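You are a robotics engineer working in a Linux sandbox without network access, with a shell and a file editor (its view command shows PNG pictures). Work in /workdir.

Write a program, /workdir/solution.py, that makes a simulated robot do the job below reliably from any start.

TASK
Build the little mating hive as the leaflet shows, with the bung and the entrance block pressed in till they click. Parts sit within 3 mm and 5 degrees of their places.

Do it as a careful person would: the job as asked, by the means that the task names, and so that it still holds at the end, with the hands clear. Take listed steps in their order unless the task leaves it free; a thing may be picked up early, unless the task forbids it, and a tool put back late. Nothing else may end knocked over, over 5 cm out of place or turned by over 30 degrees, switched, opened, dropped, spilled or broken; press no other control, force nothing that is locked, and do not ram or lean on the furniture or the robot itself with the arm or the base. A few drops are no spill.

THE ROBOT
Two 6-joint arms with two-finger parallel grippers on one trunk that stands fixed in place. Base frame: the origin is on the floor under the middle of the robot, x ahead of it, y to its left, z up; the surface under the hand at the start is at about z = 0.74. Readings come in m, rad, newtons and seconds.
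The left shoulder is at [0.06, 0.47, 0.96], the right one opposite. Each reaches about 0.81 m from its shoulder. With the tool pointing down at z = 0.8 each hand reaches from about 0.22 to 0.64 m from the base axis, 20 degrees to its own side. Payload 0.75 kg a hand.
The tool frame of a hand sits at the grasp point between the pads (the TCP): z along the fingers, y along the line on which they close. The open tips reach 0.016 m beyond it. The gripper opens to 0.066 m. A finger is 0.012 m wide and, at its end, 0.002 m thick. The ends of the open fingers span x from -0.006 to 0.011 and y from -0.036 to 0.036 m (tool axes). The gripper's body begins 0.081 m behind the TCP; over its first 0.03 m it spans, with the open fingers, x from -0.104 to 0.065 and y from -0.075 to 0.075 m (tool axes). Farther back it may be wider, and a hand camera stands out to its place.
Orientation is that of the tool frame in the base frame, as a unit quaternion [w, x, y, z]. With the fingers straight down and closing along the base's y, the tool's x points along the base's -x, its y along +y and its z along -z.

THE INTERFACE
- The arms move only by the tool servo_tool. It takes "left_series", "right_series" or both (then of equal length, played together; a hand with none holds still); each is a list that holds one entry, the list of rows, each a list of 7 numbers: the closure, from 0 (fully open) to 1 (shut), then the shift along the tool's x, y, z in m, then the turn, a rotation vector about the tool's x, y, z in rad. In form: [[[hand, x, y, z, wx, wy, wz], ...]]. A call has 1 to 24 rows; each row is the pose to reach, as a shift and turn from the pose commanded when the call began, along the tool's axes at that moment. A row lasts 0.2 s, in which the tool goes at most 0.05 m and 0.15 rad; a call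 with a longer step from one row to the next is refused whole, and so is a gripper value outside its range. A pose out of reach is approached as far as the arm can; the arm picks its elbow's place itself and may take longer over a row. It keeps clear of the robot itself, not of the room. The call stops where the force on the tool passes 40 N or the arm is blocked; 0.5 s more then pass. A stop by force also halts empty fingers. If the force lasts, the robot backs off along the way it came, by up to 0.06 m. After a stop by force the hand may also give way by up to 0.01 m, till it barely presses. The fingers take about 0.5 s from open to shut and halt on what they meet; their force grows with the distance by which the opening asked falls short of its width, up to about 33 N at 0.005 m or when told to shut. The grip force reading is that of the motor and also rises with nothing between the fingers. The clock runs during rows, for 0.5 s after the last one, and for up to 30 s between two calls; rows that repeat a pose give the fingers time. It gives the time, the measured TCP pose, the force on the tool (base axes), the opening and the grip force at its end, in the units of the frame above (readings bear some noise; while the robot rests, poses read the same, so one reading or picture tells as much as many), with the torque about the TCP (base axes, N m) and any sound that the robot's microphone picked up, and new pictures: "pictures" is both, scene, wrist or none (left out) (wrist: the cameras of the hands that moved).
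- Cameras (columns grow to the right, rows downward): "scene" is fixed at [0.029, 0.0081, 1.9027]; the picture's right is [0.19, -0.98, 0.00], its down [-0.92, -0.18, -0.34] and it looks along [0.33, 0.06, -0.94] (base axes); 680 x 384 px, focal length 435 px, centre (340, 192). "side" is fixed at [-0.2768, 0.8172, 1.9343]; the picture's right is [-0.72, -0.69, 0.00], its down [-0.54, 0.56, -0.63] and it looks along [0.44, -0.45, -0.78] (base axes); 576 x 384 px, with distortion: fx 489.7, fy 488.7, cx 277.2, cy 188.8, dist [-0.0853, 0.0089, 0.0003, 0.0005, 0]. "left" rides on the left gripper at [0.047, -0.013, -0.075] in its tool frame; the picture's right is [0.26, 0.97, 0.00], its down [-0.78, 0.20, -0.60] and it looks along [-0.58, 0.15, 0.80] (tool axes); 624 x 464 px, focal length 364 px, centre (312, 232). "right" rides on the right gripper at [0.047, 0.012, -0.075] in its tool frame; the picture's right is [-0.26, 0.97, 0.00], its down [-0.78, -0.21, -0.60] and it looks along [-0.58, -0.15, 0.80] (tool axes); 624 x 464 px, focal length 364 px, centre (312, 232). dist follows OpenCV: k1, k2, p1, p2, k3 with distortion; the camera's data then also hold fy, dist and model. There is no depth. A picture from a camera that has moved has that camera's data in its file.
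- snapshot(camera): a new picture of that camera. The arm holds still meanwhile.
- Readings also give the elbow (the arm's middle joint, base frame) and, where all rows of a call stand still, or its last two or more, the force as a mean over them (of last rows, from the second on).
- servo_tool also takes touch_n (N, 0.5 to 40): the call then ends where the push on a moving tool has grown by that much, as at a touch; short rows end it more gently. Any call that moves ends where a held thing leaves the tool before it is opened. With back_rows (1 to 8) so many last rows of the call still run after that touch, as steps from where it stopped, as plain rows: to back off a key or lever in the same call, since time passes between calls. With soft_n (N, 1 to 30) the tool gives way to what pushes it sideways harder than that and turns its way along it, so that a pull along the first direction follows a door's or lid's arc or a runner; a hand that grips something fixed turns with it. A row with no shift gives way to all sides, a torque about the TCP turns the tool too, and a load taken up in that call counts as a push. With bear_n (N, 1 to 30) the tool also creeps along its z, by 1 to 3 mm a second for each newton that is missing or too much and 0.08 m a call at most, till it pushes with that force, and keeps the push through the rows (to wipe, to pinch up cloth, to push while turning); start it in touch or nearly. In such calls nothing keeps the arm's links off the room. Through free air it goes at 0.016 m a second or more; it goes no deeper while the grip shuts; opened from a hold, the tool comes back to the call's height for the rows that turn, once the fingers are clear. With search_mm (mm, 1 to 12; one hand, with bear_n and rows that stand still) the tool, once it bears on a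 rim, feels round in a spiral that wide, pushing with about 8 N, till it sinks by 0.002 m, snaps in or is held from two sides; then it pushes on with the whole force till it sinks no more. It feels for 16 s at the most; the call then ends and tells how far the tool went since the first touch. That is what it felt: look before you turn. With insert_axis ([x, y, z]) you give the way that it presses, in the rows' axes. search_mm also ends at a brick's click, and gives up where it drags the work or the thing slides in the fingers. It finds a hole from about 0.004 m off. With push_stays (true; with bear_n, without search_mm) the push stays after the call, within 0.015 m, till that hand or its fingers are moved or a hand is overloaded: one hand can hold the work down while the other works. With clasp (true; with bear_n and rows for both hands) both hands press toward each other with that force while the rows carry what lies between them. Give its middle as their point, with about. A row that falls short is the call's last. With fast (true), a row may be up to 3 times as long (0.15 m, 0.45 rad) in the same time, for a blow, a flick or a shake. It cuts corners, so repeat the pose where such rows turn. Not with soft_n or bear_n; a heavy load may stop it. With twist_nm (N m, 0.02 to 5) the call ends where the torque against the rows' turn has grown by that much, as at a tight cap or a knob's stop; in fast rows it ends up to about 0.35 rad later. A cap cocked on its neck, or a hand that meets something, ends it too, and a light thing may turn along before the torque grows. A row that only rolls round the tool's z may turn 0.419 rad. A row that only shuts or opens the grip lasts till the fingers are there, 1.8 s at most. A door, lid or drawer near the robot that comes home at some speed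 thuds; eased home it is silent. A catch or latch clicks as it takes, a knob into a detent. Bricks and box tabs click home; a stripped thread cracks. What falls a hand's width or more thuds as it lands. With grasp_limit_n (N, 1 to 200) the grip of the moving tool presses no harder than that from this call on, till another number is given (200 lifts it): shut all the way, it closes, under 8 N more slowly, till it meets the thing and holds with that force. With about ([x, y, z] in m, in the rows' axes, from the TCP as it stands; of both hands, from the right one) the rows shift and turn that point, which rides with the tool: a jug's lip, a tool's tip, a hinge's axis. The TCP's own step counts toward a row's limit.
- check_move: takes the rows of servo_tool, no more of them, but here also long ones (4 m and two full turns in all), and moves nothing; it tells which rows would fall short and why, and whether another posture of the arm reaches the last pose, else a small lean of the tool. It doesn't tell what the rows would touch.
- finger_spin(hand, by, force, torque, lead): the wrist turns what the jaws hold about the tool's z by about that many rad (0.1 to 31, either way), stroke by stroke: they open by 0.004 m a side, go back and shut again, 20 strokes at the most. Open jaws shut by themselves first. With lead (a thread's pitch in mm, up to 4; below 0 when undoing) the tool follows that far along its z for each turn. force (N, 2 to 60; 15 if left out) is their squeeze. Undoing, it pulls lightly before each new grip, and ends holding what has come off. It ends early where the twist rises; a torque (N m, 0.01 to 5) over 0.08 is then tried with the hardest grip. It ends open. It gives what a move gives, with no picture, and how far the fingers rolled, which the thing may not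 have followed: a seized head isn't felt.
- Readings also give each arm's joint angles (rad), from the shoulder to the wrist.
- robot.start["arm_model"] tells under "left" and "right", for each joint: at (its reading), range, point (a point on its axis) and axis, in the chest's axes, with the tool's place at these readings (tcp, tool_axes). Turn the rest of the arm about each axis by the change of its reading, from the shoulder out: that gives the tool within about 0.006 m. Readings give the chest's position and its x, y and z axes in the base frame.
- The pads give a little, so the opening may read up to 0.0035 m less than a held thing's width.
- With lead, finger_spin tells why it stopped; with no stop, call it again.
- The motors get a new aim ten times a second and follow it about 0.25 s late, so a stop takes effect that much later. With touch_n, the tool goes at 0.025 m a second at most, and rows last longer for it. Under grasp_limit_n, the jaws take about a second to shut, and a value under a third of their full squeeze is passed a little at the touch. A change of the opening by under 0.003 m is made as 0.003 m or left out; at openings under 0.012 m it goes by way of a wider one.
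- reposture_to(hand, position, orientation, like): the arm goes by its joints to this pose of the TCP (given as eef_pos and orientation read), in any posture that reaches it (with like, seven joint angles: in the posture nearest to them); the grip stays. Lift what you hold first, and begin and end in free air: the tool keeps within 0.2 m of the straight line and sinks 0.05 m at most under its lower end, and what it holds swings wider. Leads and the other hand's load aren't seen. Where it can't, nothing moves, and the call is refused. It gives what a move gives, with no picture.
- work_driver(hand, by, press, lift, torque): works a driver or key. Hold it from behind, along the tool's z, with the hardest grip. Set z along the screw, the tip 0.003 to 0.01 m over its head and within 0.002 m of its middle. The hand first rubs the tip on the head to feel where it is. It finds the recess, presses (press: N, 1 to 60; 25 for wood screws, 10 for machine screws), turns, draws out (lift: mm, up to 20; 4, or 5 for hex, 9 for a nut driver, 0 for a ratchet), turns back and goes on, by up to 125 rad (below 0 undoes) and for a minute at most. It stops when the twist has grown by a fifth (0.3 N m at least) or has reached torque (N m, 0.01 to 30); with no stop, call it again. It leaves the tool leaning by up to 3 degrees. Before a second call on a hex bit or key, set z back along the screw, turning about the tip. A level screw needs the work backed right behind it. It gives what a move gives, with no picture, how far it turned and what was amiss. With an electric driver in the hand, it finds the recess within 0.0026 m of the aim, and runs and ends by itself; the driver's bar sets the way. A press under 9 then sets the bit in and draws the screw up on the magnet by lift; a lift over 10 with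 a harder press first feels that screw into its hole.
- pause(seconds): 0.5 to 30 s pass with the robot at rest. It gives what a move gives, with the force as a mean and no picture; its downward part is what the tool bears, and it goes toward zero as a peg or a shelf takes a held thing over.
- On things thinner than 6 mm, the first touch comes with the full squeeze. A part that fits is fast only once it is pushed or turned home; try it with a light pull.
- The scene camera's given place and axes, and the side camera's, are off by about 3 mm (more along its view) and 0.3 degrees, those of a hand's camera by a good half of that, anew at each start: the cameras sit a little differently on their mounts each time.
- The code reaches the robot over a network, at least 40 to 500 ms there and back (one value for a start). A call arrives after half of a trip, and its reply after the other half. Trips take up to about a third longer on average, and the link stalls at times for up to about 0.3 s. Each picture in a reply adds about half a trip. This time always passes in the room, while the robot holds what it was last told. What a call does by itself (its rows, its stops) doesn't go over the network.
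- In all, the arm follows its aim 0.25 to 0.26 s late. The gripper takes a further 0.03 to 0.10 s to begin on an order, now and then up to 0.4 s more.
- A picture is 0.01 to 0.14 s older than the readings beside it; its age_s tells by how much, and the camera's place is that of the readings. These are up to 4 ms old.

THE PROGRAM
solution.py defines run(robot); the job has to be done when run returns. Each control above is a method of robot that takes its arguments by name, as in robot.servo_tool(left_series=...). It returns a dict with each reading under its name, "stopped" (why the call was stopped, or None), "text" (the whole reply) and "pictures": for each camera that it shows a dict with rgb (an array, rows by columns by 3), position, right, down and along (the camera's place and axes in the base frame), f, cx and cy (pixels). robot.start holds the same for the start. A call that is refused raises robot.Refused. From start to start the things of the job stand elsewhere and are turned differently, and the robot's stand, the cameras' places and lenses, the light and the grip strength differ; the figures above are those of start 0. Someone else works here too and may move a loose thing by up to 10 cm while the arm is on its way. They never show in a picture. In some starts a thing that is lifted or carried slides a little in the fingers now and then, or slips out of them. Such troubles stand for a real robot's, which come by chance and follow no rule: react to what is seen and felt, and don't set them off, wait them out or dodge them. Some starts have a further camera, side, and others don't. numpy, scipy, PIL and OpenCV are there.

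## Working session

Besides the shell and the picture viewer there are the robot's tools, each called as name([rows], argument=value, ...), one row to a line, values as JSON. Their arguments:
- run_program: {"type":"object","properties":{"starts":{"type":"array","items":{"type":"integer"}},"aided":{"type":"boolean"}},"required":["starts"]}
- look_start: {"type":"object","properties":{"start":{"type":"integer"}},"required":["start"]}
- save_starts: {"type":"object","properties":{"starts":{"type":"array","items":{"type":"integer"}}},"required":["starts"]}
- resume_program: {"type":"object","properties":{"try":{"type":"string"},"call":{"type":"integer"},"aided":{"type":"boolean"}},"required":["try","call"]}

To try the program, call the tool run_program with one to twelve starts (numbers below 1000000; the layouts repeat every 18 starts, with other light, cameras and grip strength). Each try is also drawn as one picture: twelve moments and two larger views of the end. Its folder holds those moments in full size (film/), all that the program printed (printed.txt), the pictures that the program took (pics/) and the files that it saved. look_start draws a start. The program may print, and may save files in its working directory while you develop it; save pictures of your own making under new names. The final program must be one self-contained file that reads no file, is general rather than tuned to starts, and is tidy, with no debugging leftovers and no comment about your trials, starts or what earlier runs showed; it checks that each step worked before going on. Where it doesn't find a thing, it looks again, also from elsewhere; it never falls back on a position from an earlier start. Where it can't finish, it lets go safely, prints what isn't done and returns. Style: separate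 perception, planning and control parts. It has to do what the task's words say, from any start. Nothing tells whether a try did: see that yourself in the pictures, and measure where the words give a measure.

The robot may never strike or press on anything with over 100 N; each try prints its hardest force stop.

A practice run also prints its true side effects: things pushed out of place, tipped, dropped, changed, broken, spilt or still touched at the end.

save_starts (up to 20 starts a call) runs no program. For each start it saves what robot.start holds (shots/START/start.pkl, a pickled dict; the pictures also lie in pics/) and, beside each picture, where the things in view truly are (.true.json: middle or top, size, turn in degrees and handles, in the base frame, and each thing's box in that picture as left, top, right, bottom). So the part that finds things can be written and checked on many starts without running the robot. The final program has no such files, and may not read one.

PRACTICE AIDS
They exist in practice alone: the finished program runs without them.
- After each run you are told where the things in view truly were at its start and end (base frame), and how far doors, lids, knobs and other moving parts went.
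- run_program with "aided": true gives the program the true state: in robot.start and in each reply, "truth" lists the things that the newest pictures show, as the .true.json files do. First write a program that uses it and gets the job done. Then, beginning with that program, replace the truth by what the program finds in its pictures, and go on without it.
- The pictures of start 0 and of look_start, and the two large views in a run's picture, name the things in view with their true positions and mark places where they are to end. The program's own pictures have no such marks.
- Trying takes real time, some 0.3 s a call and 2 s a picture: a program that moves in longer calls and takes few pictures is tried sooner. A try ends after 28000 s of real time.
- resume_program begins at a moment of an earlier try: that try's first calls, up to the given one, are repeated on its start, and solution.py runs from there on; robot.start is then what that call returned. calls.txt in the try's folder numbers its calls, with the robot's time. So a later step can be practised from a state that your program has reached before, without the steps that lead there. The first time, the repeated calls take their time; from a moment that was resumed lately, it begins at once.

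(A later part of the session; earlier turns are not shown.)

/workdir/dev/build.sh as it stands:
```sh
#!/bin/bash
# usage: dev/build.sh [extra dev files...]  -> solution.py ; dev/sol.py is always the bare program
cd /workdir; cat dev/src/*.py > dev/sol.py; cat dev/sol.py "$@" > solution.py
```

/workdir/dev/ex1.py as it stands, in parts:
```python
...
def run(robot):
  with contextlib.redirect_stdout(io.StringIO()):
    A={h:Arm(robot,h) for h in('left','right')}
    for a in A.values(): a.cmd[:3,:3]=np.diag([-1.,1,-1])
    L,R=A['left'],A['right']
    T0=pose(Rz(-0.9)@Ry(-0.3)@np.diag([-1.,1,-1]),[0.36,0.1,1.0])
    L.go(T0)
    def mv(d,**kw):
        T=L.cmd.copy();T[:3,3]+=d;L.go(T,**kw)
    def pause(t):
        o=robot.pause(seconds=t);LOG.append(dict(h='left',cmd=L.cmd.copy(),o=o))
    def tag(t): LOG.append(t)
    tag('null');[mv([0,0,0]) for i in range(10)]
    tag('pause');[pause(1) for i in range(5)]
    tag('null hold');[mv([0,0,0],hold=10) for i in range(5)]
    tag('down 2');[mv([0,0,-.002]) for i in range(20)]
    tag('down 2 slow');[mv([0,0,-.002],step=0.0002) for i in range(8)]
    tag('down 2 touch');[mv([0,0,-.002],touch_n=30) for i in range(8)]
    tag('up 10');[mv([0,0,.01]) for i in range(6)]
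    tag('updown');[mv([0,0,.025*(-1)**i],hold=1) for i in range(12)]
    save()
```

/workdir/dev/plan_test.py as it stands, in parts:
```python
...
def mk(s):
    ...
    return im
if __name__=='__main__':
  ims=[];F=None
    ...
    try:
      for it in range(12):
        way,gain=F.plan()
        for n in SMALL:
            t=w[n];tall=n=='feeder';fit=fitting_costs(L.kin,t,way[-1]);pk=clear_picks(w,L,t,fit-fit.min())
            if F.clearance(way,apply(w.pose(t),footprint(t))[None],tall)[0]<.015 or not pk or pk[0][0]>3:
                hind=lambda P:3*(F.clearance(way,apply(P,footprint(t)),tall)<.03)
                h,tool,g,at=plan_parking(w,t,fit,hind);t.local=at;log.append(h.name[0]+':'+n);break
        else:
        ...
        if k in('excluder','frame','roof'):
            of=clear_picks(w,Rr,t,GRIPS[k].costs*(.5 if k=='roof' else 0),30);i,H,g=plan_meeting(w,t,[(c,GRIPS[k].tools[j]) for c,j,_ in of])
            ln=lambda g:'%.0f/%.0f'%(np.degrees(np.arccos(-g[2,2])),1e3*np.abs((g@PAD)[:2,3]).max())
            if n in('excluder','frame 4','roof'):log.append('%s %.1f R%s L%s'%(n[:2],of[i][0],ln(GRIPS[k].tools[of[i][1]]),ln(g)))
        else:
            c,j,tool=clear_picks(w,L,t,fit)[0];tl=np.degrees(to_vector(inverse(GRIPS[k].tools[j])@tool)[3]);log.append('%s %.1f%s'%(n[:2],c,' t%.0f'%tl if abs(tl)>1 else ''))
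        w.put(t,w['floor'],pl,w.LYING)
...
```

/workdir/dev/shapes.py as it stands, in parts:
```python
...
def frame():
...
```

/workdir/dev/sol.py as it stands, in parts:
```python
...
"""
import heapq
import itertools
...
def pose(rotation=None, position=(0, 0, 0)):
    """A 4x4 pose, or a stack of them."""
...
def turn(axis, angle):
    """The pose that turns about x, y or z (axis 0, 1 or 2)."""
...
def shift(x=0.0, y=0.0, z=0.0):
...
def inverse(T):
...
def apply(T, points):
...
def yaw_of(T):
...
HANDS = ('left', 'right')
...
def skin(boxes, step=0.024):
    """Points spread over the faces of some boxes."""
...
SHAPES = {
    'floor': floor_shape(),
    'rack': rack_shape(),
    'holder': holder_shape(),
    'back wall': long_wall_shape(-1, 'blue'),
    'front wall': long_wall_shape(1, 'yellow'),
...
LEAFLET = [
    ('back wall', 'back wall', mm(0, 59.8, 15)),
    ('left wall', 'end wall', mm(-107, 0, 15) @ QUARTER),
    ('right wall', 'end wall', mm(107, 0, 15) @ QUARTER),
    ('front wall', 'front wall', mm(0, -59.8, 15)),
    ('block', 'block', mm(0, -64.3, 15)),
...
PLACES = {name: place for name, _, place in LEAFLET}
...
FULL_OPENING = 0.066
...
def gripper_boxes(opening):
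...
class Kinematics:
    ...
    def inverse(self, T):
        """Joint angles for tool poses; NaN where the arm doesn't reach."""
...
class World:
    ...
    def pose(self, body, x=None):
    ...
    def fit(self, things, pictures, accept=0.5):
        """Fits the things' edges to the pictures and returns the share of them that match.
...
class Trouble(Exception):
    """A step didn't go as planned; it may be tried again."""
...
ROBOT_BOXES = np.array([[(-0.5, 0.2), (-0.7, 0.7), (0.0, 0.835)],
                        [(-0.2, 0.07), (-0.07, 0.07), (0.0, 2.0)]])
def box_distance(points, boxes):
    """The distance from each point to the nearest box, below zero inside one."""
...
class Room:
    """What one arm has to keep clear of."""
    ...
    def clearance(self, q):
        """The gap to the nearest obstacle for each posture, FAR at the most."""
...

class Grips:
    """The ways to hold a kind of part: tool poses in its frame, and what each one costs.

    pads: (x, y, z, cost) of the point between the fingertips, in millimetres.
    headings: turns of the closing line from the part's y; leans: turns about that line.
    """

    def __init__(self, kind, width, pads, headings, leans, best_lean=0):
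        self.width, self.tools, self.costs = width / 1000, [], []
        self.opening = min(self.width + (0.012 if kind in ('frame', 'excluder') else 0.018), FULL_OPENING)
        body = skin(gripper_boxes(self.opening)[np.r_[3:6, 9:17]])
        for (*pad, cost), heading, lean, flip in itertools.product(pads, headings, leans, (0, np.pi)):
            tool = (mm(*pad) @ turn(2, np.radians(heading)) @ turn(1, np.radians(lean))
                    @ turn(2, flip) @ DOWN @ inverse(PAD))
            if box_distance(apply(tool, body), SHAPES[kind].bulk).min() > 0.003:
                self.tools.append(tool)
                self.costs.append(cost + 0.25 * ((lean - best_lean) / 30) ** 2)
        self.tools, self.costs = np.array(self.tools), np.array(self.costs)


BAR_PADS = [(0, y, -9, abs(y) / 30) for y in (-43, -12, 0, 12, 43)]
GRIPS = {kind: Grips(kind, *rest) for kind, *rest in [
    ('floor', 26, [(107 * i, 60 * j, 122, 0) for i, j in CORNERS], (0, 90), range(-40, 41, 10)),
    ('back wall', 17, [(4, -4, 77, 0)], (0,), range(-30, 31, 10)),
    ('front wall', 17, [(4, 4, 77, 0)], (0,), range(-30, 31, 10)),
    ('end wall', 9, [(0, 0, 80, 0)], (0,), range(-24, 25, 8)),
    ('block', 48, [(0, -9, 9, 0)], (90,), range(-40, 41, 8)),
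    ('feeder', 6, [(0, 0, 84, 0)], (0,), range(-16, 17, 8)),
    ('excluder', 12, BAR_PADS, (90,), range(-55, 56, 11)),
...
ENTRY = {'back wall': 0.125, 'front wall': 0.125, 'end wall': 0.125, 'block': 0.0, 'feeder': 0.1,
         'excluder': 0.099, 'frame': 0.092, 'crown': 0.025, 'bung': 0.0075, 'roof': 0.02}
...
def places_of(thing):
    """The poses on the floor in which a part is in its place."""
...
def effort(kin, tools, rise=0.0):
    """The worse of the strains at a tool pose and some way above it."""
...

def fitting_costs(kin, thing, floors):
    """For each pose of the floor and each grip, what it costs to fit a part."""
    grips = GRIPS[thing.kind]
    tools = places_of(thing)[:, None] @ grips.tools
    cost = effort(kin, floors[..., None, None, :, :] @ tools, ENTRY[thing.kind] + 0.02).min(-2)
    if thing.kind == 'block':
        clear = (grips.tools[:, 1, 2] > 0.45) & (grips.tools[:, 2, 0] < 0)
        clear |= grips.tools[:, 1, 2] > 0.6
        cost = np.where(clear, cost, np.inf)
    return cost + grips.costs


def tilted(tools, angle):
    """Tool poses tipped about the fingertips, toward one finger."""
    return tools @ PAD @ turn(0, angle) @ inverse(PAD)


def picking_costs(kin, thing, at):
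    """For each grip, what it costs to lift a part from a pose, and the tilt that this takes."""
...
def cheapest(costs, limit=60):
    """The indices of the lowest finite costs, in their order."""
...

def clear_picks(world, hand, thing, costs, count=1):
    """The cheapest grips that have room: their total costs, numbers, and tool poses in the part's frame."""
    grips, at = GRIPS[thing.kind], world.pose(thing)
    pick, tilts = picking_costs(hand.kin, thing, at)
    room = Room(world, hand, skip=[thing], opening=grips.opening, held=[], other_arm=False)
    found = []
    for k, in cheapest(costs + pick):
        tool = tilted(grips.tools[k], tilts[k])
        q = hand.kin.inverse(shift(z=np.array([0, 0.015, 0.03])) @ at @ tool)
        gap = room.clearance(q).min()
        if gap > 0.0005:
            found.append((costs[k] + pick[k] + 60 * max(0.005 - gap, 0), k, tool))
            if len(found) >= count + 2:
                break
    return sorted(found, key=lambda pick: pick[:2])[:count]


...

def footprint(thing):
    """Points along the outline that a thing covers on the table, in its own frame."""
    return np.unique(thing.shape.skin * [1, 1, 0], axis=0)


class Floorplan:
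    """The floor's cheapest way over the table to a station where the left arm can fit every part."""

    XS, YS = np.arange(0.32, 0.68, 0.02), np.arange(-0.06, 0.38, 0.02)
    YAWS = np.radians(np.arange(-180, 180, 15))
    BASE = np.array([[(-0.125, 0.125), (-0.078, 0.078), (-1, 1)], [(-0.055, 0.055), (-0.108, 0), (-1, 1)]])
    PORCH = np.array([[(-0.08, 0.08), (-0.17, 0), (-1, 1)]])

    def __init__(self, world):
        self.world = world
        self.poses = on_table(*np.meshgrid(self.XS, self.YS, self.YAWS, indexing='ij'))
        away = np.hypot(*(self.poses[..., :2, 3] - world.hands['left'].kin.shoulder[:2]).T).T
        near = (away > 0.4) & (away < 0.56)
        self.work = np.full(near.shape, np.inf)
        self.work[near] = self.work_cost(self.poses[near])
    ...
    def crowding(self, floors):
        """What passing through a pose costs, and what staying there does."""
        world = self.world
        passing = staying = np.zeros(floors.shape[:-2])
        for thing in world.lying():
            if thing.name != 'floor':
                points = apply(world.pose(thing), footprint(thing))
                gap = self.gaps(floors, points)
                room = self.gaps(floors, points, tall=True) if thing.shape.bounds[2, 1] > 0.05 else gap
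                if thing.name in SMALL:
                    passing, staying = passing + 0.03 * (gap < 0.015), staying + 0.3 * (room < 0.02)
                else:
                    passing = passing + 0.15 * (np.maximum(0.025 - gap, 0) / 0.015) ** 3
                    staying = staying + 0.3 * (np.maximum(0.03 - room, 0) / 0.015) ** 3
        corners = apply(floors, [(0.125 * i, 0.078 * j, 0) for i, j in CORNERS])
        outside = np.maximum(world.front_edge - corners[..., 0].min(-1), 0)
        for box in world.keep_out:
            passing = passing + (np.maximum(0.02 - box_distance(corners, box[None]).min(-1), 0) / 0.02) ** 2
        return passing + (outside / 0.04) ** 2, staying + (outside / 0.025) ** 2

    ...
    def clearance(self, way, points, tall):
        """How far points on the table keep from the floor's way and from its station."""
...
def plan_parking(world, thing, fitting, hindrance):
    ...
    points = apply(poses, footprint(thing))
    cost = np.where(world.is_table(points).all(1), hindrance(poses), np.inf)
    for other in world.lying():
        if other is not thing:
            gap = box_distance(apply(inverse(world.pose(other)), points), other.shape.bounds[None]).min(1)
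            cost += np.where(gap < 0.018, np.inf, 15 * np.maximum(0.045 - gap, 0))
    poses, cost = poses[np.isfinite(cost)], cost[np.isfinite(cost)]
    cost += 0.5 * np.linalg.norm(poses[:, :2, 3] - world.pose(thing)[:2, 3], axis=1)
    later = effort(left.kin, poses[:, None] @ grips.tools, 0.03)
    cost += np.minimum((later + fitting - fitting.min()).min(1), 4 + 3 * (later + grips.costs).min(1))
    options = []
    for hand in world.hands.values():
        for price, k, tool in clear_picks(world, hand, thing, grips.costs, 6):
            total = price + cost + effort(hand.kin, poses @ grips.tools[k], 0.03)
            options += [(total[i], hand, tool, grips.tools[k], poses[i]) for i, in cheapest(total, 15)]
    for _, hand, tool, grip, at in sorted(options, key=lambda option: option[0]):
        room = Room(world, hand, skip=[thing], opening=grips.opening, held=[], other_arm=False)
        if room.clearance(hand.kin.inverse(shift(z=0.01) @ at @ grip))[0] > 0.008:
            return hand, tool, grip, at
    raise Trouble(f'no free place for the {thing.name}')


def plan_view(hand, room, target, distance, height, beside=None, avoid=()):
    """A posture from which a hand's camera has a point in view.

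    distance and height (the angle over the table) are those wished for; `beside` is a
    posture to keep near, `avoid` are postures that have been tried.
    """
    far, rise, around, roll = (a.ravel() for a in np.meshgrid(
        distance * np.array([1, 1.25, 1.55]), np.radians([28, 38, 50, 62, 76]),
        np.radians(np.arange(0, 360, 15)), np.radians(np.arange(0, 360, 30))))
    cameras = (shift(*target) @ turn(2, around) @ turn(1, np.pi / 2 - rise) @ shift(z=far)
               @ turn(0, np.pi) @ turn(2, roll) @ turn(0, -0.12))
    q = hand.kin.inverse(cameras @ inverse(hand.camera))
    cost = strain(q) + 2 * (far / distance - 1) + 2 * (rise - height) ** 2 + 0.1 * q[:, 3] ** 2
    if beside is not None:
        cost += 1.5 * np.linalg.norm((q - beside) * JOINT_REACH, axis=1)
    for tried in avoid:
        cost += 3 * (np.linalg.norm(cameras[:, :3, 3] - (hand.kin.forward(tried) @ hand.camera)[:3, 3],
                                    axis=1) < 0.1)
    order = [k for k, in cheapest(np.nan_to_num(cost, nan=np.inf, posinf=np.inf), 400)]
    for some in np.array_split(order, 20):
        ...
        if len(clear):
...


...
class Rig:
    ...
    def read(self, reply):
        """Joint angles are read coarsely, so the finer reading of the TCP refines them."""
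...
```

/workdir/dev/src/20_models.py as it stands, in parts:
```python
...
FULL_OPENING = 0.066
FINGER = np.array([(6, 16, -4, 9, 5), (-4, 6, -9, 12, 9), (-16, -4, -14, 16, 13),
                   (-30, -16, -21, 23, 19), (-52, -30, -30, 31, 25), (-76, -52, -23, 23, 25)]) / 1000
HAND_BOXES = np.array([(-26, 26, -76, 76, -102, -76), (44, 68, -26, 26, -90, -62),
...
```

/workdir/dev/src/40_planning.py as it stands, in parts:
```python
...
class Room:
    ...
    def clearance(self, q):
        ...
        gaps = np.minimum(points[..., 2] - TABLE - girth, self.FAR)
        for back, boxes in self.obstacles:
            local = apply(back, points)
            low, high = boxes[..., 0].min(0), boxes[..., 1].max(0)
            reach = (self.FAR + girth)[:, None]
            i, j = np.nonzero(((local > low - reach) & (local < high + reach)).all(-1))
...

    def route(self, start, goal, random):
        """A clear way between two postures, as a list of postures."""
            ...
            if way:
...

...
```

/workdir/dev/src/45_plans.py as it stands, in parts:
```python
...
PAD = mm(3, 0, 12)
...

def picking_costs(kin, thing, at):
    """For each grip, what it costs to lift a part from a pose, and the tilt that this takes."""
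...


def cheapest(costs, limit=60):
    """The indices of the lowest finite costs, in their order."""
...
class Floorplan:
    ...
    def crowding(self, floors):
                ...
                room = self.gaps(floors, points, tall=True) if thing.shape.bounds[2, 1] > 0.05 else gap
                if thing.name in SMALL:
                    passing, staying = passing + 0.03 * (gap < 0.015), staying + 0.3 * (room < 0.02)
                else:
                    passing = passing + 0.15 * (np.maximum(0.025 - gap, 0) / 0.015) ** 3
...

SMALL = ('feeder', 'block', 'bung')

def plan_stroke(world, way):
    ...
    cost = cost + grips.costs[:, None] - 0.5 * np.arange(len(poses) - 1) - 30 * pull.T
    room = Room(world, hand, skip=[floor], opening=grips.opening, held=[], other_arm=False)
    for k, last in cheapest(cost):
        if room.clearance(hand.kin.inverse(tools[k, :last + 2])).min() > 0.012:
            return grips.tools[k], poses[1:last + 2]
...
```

```bash
cd /workdir/dev && python - <<'E'
p='src/45_plans.py';s=open(p).read()
s=s.replace('''        self.tools, self.costs = np.array(self.tools), np.array(self.costs)
''','''        self.tools, self.costs = np.array(self.tools), np.array(self.costs)

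    @functools.cached_property
    def pair_costs(self):
        """What it costs to have two grips at once, by the gap between the hands."""
        boxes = gripper_boxes(self.opening).astype('f4')
        points = skin(boxes[np.r_[1:6, 12:17]], 0.03)
        gaps = np.array([box_distance(apply(inverse(tool) @ self.tools, points).astype('f4'), boxes).min(1)
                         for tool in self.tools])
        return tightness(np.minimum(gaps, gaps.T), 0.007, 0.016)
''')
s=s.replace('''class Grips:''','''def tightness(gap, least, ample):
    """The cost of a narrow gap."""
    return np.where(gap < least, np.inf, np.maximum(ample - gap, 0) / (ample - least))


class Grips:''')
s=s.replace("(0.012 if kind in ('frame', 'excluder') else 0.018)","0.014").replace("        self.opening = min(self.width + 0.014, FULL_OPENING)","        self.opening = self.width + (0.03 if kind == 'floor' else 0.014)")
a=s.index("def fitting_costs");b=s.index("def tilted")
s=s[:a]+'''@functools.cache
def crowding_costs(name):
    """What each grip on a part costs at its place, among the parts that go in before it."""
    step = list(PLACES).index(name)
    grips = GRIPS[LEAFLET[step][1]]
    points = apply(PLACES[name] @ grips.tools, skin(gripper_boxes(grips.width + 0.006), 0.012))
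    gaps = [box_distance(apply(inverse(place), points), SHAPES[kind].bulk).min(1)
            for _, kind, place in [(None, 'floor', np.eye(4))] + LEAFLET[:step]]
    return grips.costs + 0.5 * tightness(np.min(gaps, axis=0), 0.0005, 0.004)


def fitting_costs(kin, thing, floors):
    """For each pose of the floor and each grip, what it costs to fit a part."""
    tools = places_of(thing)[:, None] @ GRIPS[thing.kind].tools
    cost = effort(kin, floors[..., None, None, :, :] @ tools, ENTRY[thing.kind] + 0.02)
    return cost.min(-2) + crowding_costs(thing.name)


'''+s[b:]
a=s.index("def clear_picks");b=s.index("def footprint")
s=s[:a]+'''def plan_pick(world, hand, thing, costs, at=None):
    """The best grip that has room to lift a part, given each grip's further cost.

    Returns the whole cost, the grip's number, and the tool's pose in the part's frame.
    """
    grips, at = GRIPS[thing.kind], world.pose(thing) if at is None else at
    pick, tilts = picking_costs(hand.kin, thing, at)
    room = Room(world, hand, skip=[thing], opening=grips.opening, held=[], other_arm=False)
    costs, best = costs + pick, (np.inf, None, None)
    for k, in cheapest(costs):
        if costs[k] >= best[0]:
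            break
        tool = tilted(grips.tools[k], tilts[k])
        gap = room.clearance(hand.kin.inverse(shift(z=np.array([0, 0.015, 0.03])) @ at @ tool)).min()
        price = costs[k] + 0.3 * tightness(gap, 0.0005, 0.005)
        if price < best[0]:
            best = price, k, tool
    return best


def meeting_costs(world, thing, offers):
    """What passing a part on costs for each of the right hand's grips, of the left's, and each pose."""
    left, right = (world.hands[name] for name in HANDS)
    grips = GRIPS[thing.kind]
    x, y, yaw = np.meshgrid([0.3, 0.36, 0.42], [-0.12, -0.04, 0.04], np.radians(np.arange(0, 360, 15)))
    poses = (shift(x, y, 0.92 - thing.shape.bounds[2, 0]) @ turn(2, yaw)).reshape(-1, 4, 4)
    taking = (effort(left.kin, poses @ grips.tools[:, None], 0.04)
              + fitting_costs(left.kin, thing, world.pose(world['floor']))[:, None])
    giving = effort(right.kin, poses @ grips.tools[offers, None], 0.04)
    return giving[:, None] + grips.pair_costs[offers, :, None] + taking, poses


'''+s[b:]
s=s.replace("PORCH = np.array([[(-0.08, 0.08), (-0.17, 0), (-1, 1)]])","PORCH = np.array([[(-0.07, 0.07), (-0.205, 0), (-1, 1)]])")
s=s.replace('''        for box in world.keep_out:
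''','''        porch = apply(floors, [(-0.07, -0.205, 0), (0.07, -0.205, 0)])[..., 0].min(-1)
        staying = staying + (np.maximum(ROBOT_BOXES[0, 0, 1] + 0.025 - porch, 0) / 0.02) ** 2
        for box in world.keep_out:
''')
a=s.index("    later = effort(left.kin");b=s.index("def plan_view")
s=s[:a]+'''    later = effort(left.kin, poses[:, None] @ grips.tools, 0.03)
    later = np.minimum((later + fitting).min(1), 4 + 3 * (later + grips.costs).min(1))
    best = (np.inf,)
    for hand in world.hands.values():
        downs = effort(hand.kin, poses[:, None] @ grips.tools, 0.03) + grips.costs
        room = Room(world, hand, skip=[thing], opening=grips.opening, held=[], other_arm=False)
        picking = picking_costs(hand.kin, thing, world.pose(thing))[0]
        bound = cost + later + (downs + picking).min(1)
        for i, in cheapest(bound + world.random.uniform(0, 0.1, len(bound)), 40):
            if bound[i] > best[0] - 0.25:
                continue
            price, k, tool = plan_pick(world, hand, thing, downs[i])
            if np.isfinite(price):
                gap = room.clearance(hand.kin.inverse(shift(z=0.01) @ poses[i] @ grips.tools[k]))[0]
                price += cost[i] + tightness(gap, 0.005, 0.008)
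                price += min(plan_pick(world, left, thing, fitting, poses[i])[0], max(later[i], 4))
                if price < best[0]:
                    best = price, hand, k, tool, poses[i]
    if len(best) == 1:
        raise Trouble(f'no free place for the {thing.name}')
    return best[1:]


'''+s[b:]
open(p,'w').write(s)
p='src/10_geometry.py';s=open(p).read();s=s.replace("import heapq","import functools\nimport heapq");open(p,'w').write(s)
p='plan_test.py';s=open(p).read()
s=s.replace("pk=clear_picks(w,L,t,fit-fit.min())","fit=fit-fit.min();pk=plan_pick(w,L,t,fit)").replace("not pk or pk[0][0]>3","pk[0]>3")
s=s.replace("h,tool,g,at=plan_parking","h,g,tool,at=plan_parking")
a=s.index("            of=clear");b=s.index("            ln=")
s=s[:a]+'''            C,Ps=meeting_costs(w,t,slice(None));c,i,tool=plan_pick(w,Rr,t,C.min((1,2))+GRIPS[k].costs*(.5 if k=='roof' else 0));j,ip=cheapest(C[i],1)[0];g=GRIPS[k].tools[j]
'''+s[b:]
s=s.replace("(n[:2],of[i][0],ln(GRIPS[k].tools[of[i][1]]),ln(g))","(n[:2],c,ln(tool),ln(g))").replace("clear_picks(w,L,t,fit)[0];","plan_pick(w,L,t,fit);j=j or 0;tool=GRIPS[k].tools[0] if tool is None else tool;").replace("range(12)","range(10)")
open(p,'w').write(s)
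E
./build.sh; python -c "
from sol import *
for n in PLACES:
    c=crowding_costs(n);print(n,np.isfinite(c).sum(),len(c),c.min().round(2),end='; ')
"; echo; (python plan_test.py 9 10 11 12 13 14 15 16 17 > /tmp/b.txt; cp ../view/w.png ../view/w2.png) & python plan_test.py 0 1 2 3 4 5 6 7 8; wait; cat /tmp/b.txt
```

```text
back wall 12 14 0.0; left wall 10 14 0.0; right wall 10 14 0.0; front wall 12 14 0.0; block 4 22 0.6; feeder 10 10 0.0; excluder 20 106 0.63; frame 1 16 106 0.0; frame 2 42 106 0.0; frame 3 42 106 0.0; frame 4 0 106 inf; crown 14 14 0.0; bung 36 60 0.29; roof 124 124 0.0; 
0 l:block l:bung drag8 st 0.40 0.20 -165 w1.0 c0.1 | ba 0.4 le 0.1 ri 0.0 fr 0.0 bl 0.8 fe 0.0 ex 0.9 R44/43 L22/0 IndexError('list index out of range') 30s
1 l:feeder Trouble('no free place for the block') 9s
2 l:feeder l:block drag4 drag4 drag4 st 0.36 0.20 90 w1.3 c0.0 | ba 0.6 le 0.0 ri 0.0 fr 0.0 bl 1.2 fe 0.0 ex 0.8 R44/43 L22/0 IndexError('list index out of range') 15s
3 l:feeder l:block l:bung drag6 drag1 l:block st 0.42 0.20 -165 w1.3 c0.0 | ba 2.3 t12 le 0.1 ri 0.0 fr 0.6 bl 0.8 fe 0.0 ex 0.8 R44/43 L22/0 IndexError('list index out of range') 19s
4 l:feeder l:block drag9 l:block st 0.44 0.22 -90 w1.4 c0.0 | ba inf le 0.1 ri 0.3 fr 1.8 t12 bl inf fe 0.0 ex 0.9 R33/43 L22/0 IndexError('list index out of range') 13s
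5 l:feeder l:block l:bung drag8 st 0.42 0.08 -165 w5.6 c0.7 | ba inf le 2.5 ri 0.2 fr 1.9 t12 bl 0.9 fe 0.0 ex 1.1 R44/43 L22/0 IndexError('list index out of range') 11s
6 l:block l:bung drag8 drag3 st 0.36 0.20 90 w1.3 c0.1 | ba 1.0 t6 le 0.0 ri 0.0 fr 0.0 bl 1.2 fe 0.2 ex 0.9 R44/43 L22/0 IndexError('list index out of range') 10s
7 l:block l:bung drag7 st 0.40 0.16 -165 w1.2 c0.1 | ba inf le 0.3 ri 0.3 fr 2.0 t12 bl 0.8 fe 0.1 ex 0.9 R44/43 L22/0 IndexError('list index out of range') 8s
8 l:block l:bung drag4 drag4 drag3 st 0.40 0.16 -180 w1.8 c0.1 | ba 3.7 t-17 le 0.6 ri 0.0 fr 1.2 t-6 bl 0.8 fe 0.0 ex 0.9 R44/43 L22/0 IndexError('list index out of range') 11s
9 l:feeder l:block l:bung drag6 drag6 st 0.34 0.12 90 w3.0 c0.6 | ba 0.9 le 0.4 ri 0.0 fr 0.2 bl 2.3 fe 0.0 ex 0.9 R44/43 L22/0 IndexError('list index out of range') 30s
10 l:feeder l:block r:bung drag8 drag2 st 0.34 0.10 -180 w1.5 c0.1 | ba 0.7 le 0.2 ri 0.0 fr 0.0 bl 0.8 fe 0.0 ex 0.9 R44/43 L22/0 IndexError('list index out of range') 14s
11 l:feeder l:block l:bung drag4 drag3 st 0.36 0.16 -180 w1.0 c0.0 | ba 0.0 le 0.1 ri 0.0 fr 0.0 bl 0.8 fe 0.0 ex 0.9 R44/43 L22/0 IndexError('list index out of range') 13s
12 l:block l:bung drag4 drag2 st 0.38 0.18 -165 w0.9 c0.0 | ba 0.0 le 0.0 ri 0.0 fr 0.0 bl 0.8 fe 0.1 ex 0.9 R44/43 L22/0 IndexError('list index out of range') 13s
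13 r:feeder l:feeder l:block r:bung l:bung drag4 drag4 drag4 st 0.42 0.08 -165 w5.6 c3.1 | ba inf le 2.4 ri 0.0 fr 1.3 t6 bl 0.9 fe 0.0 ex 1.2 R44/12 L33/12 IndexError('list index out of range') 21s
14 l:feeder l:block drag7 st 0.36 0.20 0 w1.1 c0.0 | ba 0.0 le 0.0 ri 0.0 fr 0.0 bl inf fe 0.0 ex 0.9 R44/43 L22/0 IndexError('list index out of range') 11sTraceback (most recent call last):
  File "/workdir/dev/plan_test.py", line 41, in <module>
    C,Ps=meeting_costs(w,t,slice(None));c,i,tool=plan_pick(w,Rr,t,C.min((1,2))+GRIPS[k].costs*(.5 if k=='roof' else 0));j,ip=cheapest(C[i],1)[0];g=GRIPS[k].tools[j]
                                                                                                                        ^^^^
ValueError: too many values to unpack (expected 2)
```

```bash
cd /workdir/dev && python - <<'E'
p='src/20_models.py';s=open(p).read()
s=s.replace('''FINGER = np.array([(6, 16, -4, 9, 5), (-4, 6, -9, 12, 9), (-16, -4, -14, 16, 13),
                   (-30, -16, -21, 23, 19), (-52, -30, -30, 31, 25), (-76, -52, -23, 23, 25)]) / 1000''','''FINGER = np.array([(9, 16, -3, 9, 4), (1, 9, -6, 11, 7), (-14, 1, -13, 16, 13),
                   (-30, -14, -21, 23, 19), (-52, -30, -30, 31, 25), (-76, -52, -23, 23, 25)]) / 1000''')
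open(p,'w').write(s)
p='src/40_planning.py';s=open(p).read()
s=s.replace('''        for back, boxes in self.obstacles:
            local = apply(back, points)
            low, high = boxes[..., 0].min(0), boxes[..., 1].max(0)
''','''        cloud = np.array(list(itertools.product(*zip(points.min((0, 1)), points.max((0, 1))))))
        for back, boxes in self.obstacles:
            low, high, corners = boxes[..., 0].min(0), boxes[..., 1].max(0), apply(back, cloud)
            if (corners.min(0) > high + 2 * self.FAR).any() or (corners.max(0) < low - 2 * self.FAR).any():
                continue
            local = apply(back, points)
''')
s=s.replace('''    def route(self''','''    def tool_clearance(self, tools):
        """The gap for each tool pose; none at all where the arm doesn't reach."""
        q = self.kin.inverse(tools)
        gaps, reached = np.full(q.shape[:-1], -1.0), ~np.isnan(q[..., 0])
        if reached.any():
            gaps[reached] = self.clearance(q[reached])
        return gaps

    def route(self''')
open(p,'w').write(s)
p='src/45_plans.py';s=open(p).read()
a=s.index("        boxes = gripper_boxes(self.opening).astype");b=s.index("        return tightness(np.minimum")
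s=s[:a]+'''        boxes, pads = gripper_boxes(self.opening), self.tools @ PAD
        points, gaps = skin(boxes[np.r_[1:6, 12:17]], 0.03), np.zeros((len(pads), len(pads)))
        for tool, pad, row in zip(self.tools, pads, gaps):
            apart = (np.linalg.norm((pads - pad)[:, :3, 3], axis=1) > 0.02) & (pads[:, :3, 2] @ pad[:3, 2] < 0.7)
            apart &= ((pads - pad)[:, :3, 3] * (pads - pad)[:, :3, 2]).sum(1) < 0
            row[apart] = box_distance(apply(inverse(tool) @ self.tools[apart], points), boxes).min(1, initial=1)
'''+s[b:]
a=s.index("def picking_costs");b=s.index("def cheapest")
s=s[:a]+'''def picking_costs(world, hand, thing):
    """For each grip, what it costs to lift a part from where it is, and the tool's pose in its frame.

    Where the arm falls short, the tool may be tipped; the part then swings into line as it is lifted.
    """
    grips, at = GRIPS[thing.kind], world.pose(thing)
    tilts = np.radians([0, -6, 6, -12, 12, -17, 17, -22, 22])
    tools = tilted(grips.tools[:, None], tilts)
    cost = effort(hand.kin, at @ tools, 0.03) + (tilts / np.radians(12)) ** 2 + 0.4 * (tilts != 0)
    tools = tools[np.arange(len(tools)), cost.argmin(1)]
    gaps = hand_room(world, hand, thing).tool_clearance(at @ tools)
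    return cost.min(1) + 0.3 * tightness(gaps, 0.0005, 0.005), tools


def hand_room(world, hand, thing):
    """The room for an open hand that takes a thing or lets it go."""
    return Room(world, hand, skip=[thing], opening=GRIPS[thing.kind].opening, held=[], other_arm=False)


'''+s[b:]
a=s.index("def plan_pick");b=s.index("def meeting_costs");s=s[:a]+s[b:]
a=s.index("    later = effort(left.kin");b=s.index("def plan_view")
s=s[:a]+'''    later = effort(left.kin, poses[:, None] @ grips.tools, 0.03)
    wanted = (later + fitting).argmin(1)
    direct = (later + fitting).min(1)
    for some in np.array_split(np.argsort(cost + direct)[:600], 6):
        gaps = hand_room(world, left, thing).tool_clearance(shift(z=0.02) @ poses[some] @ grips.tools[wanted[some]])
        direct[some] += tightness(gaps, 0.01, 0.02) - 10
    cost += np.minimum(direct + 10, 4 + 3 * (later + grips.costs).min(1))
    options = []
    for hand in world.hands.values():
        picking, tools = picking_costs(world, hand, thing)
        total = cost[:, None] + effort(hand.kin, poses[:, None] @ grips.tools, 0.03) + grips.costs + picking
        options += [(total[i, k], hand, k, tools[k], poses[i]) for i, k in cheapest(total, 200)]
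    for _, hand, k, tool, at in sorted(options, key=lambda option: option[0]):
        if hand_room(world, hand, thing).tool_clearance(shift(z=0.01) @ at @ grips.tools[k]) > 0.008:
            return hand, k, tool, at
    raise Trouble(f'no free place for the {thing.name}')


'''+s[b:]
s=s.replace("    room = Room(world, hand, skip=[floor], opening=grips.opening, held=[], other_arm=False)\n","    room = hand_room(world, hand, floor)\n").replace("room.clearance(hand.kin.inverse(tools[k, :last + 2]))","room.tool_clearance(tools[k, :last + 2])")
s=s.replace("SMALL = ('feeder', 'block', 'bung')","# What it costs to move a part out of the floor's way.\nMOVABLE = {'feeder': 0.3, 'bung': 0.3, 'block': 0.3, 'crown': 0.9}")
s=s.replace('''                if thing.name in SMALL:
                    passing, staying = passing + 0.03 * (gap < 0.015), staying + 0.3 * (room < 0.02)
''','''                if thing.name in MOVABLE:
                    passing = passing + MOVABLE[thing.name] / 6 * (gap < 0.015)
                    staying = staying + MOVABLE[thing.name] * (room < 0.015)
''')
open(p,'w').write(s)
p='plan_test.py';s=open(p).read()
s=s.replace("if __name__","def plan_pick(w,h,t,c):\n    p,T=picking_costs(w,h,t);k=(p+c).argmin();return (p+c)[k],k,T[k]\nif __name__").replace("SMALL","MOVABLE").replace("j,ip=cheapest(C[i],1)[0]","j=C[i].min(1).argmin()")
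open(p,'w').write(s)
E
./build.sh; cat > /tmp/f.py <<'E'
import sys;sys.path.insert(0,'/workdir/dev')
from plan_test import *
np.set_printoptions(precision=2)
w=mk(7);t=w['back wall'];L=w.hands['left'];g=GRIPS[t.kind]
for k in (6,7):
  T=w.pose(t)@tilted(g.tools[k],np.radians([-26,-22,-17,-12,12,17,22,26]))
  print(effort(L.kin,T,.03),hand_room(w,L,t).tool_clearance(T)*1e3,L.kin.inverse(T)[:,2])
print(w.pose(t)[:3,3],np.degrees(yaw_of(w.pose(t))))
E
python /tmp/f.py
```

```text
[0.56 1.2  5.38  inf  inf  inf  inf  inf] [   -2.91    -1.82     1.78 -1000.   -1000.   -1000.   -1000.   -1000.  ] [0.98 0.85 0.62  nan  nan  nan  nan  nan]
[ inf  inf  inf  inf  inf 5.18 1.17 0.55] [-1000.   -1000.   -1000.   -1000.   -1000.       1.78    -1.82    -2.91] [ nan  nan  nan  nan  nan 0.63 0.85 0.98]
[0.7  0.34 0.75] -98.0
```

```bash
cd /workdir/dev && python - <<'E'
p='src/45_plans.py';s=open(p).read()
a=s.index("def tilted");b=s.index("def picking_costs");s=s[:a]+s[b:]
s=s.replace('''    tools = tilted(grips.tools[:, None], tilts)
''','''    depth = thing.shape.bounds[2, 1] - (grips.tools[0] @ PAD)[2, 3]
    tools = (shift(z=grips.width / 2 * np.abs(np.sin(tilts))) @ grips.tools[:, None] @ PAD
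             @ turn(0, tilts) @ shift(y=-depth / 2 * np.sin(tilts)) @ inverse(PAD))
''')
open(p,'w').write(s)
E
./build.sh; (python plan_test.py 9 10 11 12 13 14 15 16 17 > /tmp/b.txt 2>&1; cp ../view/w.png ../view/w2.png) & python plan_test.py 0 1 2 3 4 5 6 7 8; wait; cat /tmp/b.txt
```

```text
0 l:block drag1 drag1 drag1 drag1 drag1 drag1 drag1 drag1 drag1 st 0.56 0.14 -135 winf c0.0 | ba inf le inf ri 1.2 fr 0.9 bl 2.2 fe inf ex 1.2 R33/43 L33/12 fr inf R55/43 L55/43 cr 11.0 bu 1.4 ro 12.6 R40/30 L40/0 33s
1 l:feeder Trouble('no free place for the block') 5s
2 Trouble('no free place for the feeder') 2s
3 Trouble('no free place for the feeder') 2s
4 Trouble('no free place for the feeder') 2s
5 drag1 drag1 drag1 drag1 drag1 drag1 drag1 drag1 drag1 drag1 st 0.58 0.02 -105 winf c0.0 | ba inf t-22 le inf ri inf fr inf t-12 bl 0.9 fe inf ex 6.0 R44/12 L44/12 fr inf R55/43 L55/43 cr inf bu inf t6 ro inf R40/45 L40/45 18s
6 drag1 drag1 drag1 drag1 drag1 drag1 drag1 drag1 drag1 drag1 st 0.58 0.12 0 winf c0.0 | ba 1.7 t6 le 0.4 ri inf fr inf bl inf fe inf t12 ex inf R55/43 L55/43 fr inf R55/43 L55/43 cr 0.6 bu inf t-17 ro 1.2 R30/30 L40/0 20s
7 drag1 drag1 drag1 drag1 drag1 drag1 drag1 drag1 drag1 drag1 st 0.54 0.04 -120 winf c0.0 | ba inf t-22 le inf ri inf fr inf t-12 bl 1.2 fe inf ex 1.7 R44/12 L44/12 fr inf R55/43 L55/43 cr inf bu inf ro inf R43/45 L40/45 21s
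8 drag1 drag1 drag1 drag1 drag1 drag1 drag1 drag1 drag1 drag1 st 0.54 0.06 15 winf c0.0 | ba inf t-22 le 1.1 ri inf fr inf t-12 bl inf fe inf ex 2.1 R44/12 L44/12 fr inf R55/43 L55/43 cr 4.1 bu inf ro 2.5 R30/15 L40/15 21s
/workdir/dev/sol.py:1080: RuntimeWarning: invalid value encountered in scalar subtract
  return way, float(self.work_cost(here) + self.crowding(here)[1] - value[tuple(cell)])
/workdir/dev/plan_test.py:32: RuntimeWarning: invalid value encountered in subtract
  t=w[n];tall=n=='feeder';fit=fitting_costs(L.kin,t,way[-1]);fit=fit-fit.min();pk=plan_pick(w,L,t,fit)
9 drag1 drag1 drag1 drag1 drag1 drag1 drag1 drag1 drag1 drag1 st 0.58 0.02 -165 winf c0.0 | ba inf le inf ri inf fr inf bl 1.0 fe inf ex 1.8 R44/12 L44/12 fr inf R55/43 L55/43 cr inf bu inf ro inf R40/45 L40/45 31s
10 l:block drag1 drag1 drag1 drag1 drag1 drag1 drag1 drag1 drag1 st 0.54 0.00 -120 winf c0.0 | ba inf le inf ri inf fr inf bl 0.8 fe inf ex 1.9 R44/12 L44/12 fr inf R55/43 L55/43 cr inf bu inf ro inf R40/45 L40/45 18s
11 drag1 drag1 drag1 drag1 drag1 drag1 drag1 drag1 drag1 drag1 st 0.48 0.08 75 winf c0.0 | ba 0.1 le inf ri 0.1 fr inf bl inf t-6 fe 0.5 ex 1.0 R44/43 L22/12 fr inf R55/43 L0/12 cr 0.4 bu 0.5 ro 1.2 R20/30 L40/0 18s
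12 drag1 drag1 drag1 drag1 drag1 drag1 drag1 drag1 drag1 drag1 st 0.50 0.10 -75 winf c0.0 | ba 1.1 le 0.0 ri inf fr 0.1 bl 0.9 fe inf ex 2.2 R44/12 L44/12 fr inf R55/43 L55/43 cr 1.4 bu inf ro 1.1 R40/30 L20/0 20s
13 Trouble('no free place for the feeder') 2s
14 drag1 drag1 drag1 drag1 drag1 drag1 drag1 drag1 drag1 drag1 st 0.50 0.22 0 winf c0.0 | ba 0.1 le 0.0 ri inf fr 0.1 bl inf t-6 fe 0.5 ex 1.2 R33/43 L22/12 fr inf R55/43 L0/12 cr 0.0 bu 0.9 ro 0.9 R40/30 L20/0 21s
15 drag1 drag1 drag1 drag1 drag1 drag1 drag1 drag1 drag1 drag1 st 0.52 0.04 -30 winf c0.0 | ba 5.1 le 0.5 ri inf fr 2.3 bl inf fe inf t17 ex inf R57/43 L55/43 fr inf R55/43 L55/43 cr 0.4 bu inf ro 2.0 R21/30 L40/0 19s
16 r:feeder l:block drag1 drag1 drag1 drag1 drag1 drag1 drag1 drag1 st 0.52 0.04 -165 winf c0.0 | ba inf t-6 le inf ri 1.1 fr 2.2 t-6 bl 0.8 fe 11.2 ex 1.2 R33/43 L33/12 fr inf R55/43 L55/43 cr 5.3 bu 1.6 ro 3.4 R20/45 L40/15 19s
17 drag1 drag1 drag1 drag1 drag1 drag1 drag1 drag1 drag1 drag1 st 0.46 0.06 75 winf c0.0 | ba 3.6 le inf ri 0.1 fr inf bl inf fe 2.1 t-6 ex 1.0 R44/43 L22/12 fr inf R55/43 L0/12 cr 0.4 bu 0.5 ro 1.1 R20/30 L40/0 18s/workdir/dev/sol.py:1080: RuntimeWarning: invalid value encountered in scalar subtract
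  return way, float(self.work_cost(here) + self.crowding(here)[1] - value[tuple(cell)])
/workdir/dev/plan_test.py:32: RuntimeWarning: invalid value encountered in subtract
  t=w[n];tall=n=='feeder';fit=fitting_costs(L.kin,t,way[-1]);fit=fit-fit.min();pk=plan_pick(w,L,t,fit)
```

```bash
cd /workdir/dev && python - <<'E'
p='src/20_models.py';s=open(p).read()
s=s.replace('''[(9, 16, -3, 9, 4), (1, 9, -6, 11, 7), (-14, 1, -13, 16, 13),
                   (-30, -14, -21, 23, 19),''','''[(6, 16, -4, 9, 5), (-4, 6, -9, 12, 8), (-16, -4, -14, 16, 13),
                   (-30, -16, -21, 23, 19),''')
open(p,'w').write(s)
E
./build.sh; cat > /tmp/f.py <<'E'
import sys;sys.path.insert(0,'/workdir/dev')
from plan_test import *
np.set_printoptions(precision=2)
for n in PLACES:
    c=crowding_costs(n);print(n,np.isfinite(c).sum(),c.min().round(2),end='; ')
for s in (7,4,5,13):
  w=mk(s);t=w['back wall'];L=w.hands['left'];g=GRIPS[t.kind]
  c,T=picking_costs(w,L,t);T=w.pose(t)@T
  print(c[4:10],hand_room(w,L,t).tool_clearance(T)[4:10]*1e3)
E
python /tmp/f.py
```

```text
back wall 12 0.0; left wall 10 0.0; right wall 10 0.0; front wall 12 0.0; block 4 0.6; feeder 10 0.0; excluder 20 0.63; frame 1 16 0.0; frame 2 42 0.0; frame 3 42 0.0; frame 4 24 0.43; crown 14 0.0; bung 36 0.29; roof 124 0.0; [ inf  inf 5.38 5.33  inf  inf] [ 0.32 -0.55  4.94  4.94 -1.65  0.32]
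[ inf  inf 5.21 5.12  inf  inf] [ 0.32 -0.55  4.94  4.94 -0.55  0.32]
[ inf  inf 4.86 4.83  inf  inf] [ 0.32 -0.55  4.94  4.94 -0.55  0.32]
[3.56 3.61 3.55 3.53 3.88 3.78] [3.48 2.62 7.32 7.32 2.62 3.48]
```

```bash
cd /workdir/dev && sed -i "s/if n in('excluder','frame 4','roof'):log.append/if n in('roof',) or c>2:log.append/; s/;log.append('%s %.1f%s'%(n\[:2\],c,' t%.0f'%tl if abs(tl)>1 else ''))/;c>1.2 and log.append('%s %.1f%s'%(n[:2],c,' t%.0f'%tl if abs(tl)>1 else ''))/" plan_test.py; (python plan_test.py 9 10 11 12 13 14 15 16 17 > /tmp/b.txt 2>&1; cp ../view/w.png ../view/w2.png) & python plan_test.py 0 1 2 3 4 5 6 7 8; wait; cat /tmp/b.txt
```

```text
0 l:bung l:block drag8 Trouble('no free place for the block') 19s
1 l:feeder l:bung Trouble('no free place for the block') 7s
2 l:feeder drag7 Trouble('no free place for the bung') 7s
3 l:feeder l:bung l:block drag6 st 0.44 0.22 -90 w1.4 c0.0 | ba 2.7 t12 bl inf ro 2.1 R40/30 L20/0 16s
4 l:feeder l:block drag9 l:block st 0.44 0.22 -90 w1.4 c0.0 | ba 5.4 t22 fr 1.9 t12 ro 0.9 R40/30 L20/0 13s
5 l:block l:crown l:crown l:crown l:crown l:crown l:crown l:crown l:crown l:crown st 0.57 0.02 -105 winf c0.0 | ba inf t-22 le inf ri inf fr inf t-12 fe inf ex 4.1 R44/12 L44/12 fr inf R56/43 L55/43 fr 2.2 R44/12 L33/12 fr 3.7 R33/43 L33/12 fr inf R55/43 L55/43 cr inf bu inf t6 ro inf R40/45 L40/45 72s
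6 l:bung l:block drag8 drag3 st 0.36 0.20 90 w1.3 c0.0 | ro 0.9 R40/30 L20/0 13s
7 l:bung l:block drag7 st 0.40 0.16 -165 w1.2 c0.1 | ba 5.7 t-22 fr 2.1 t12 ro 0.9 R40/30 L20/0 10s
8 l:bung l:block drag4 drag4 drag3 st 0.40 0.16 -180 w1.8 c0.0 | ba 3.6 t17 fr 1.3 t-6 ro 0.9 R40/30 L20/0 12sbash:  2831 Killed                     python plan_test.py 9 10 11 12 13 14 15 16 17 > /tmp/b.txt 2>&1
```

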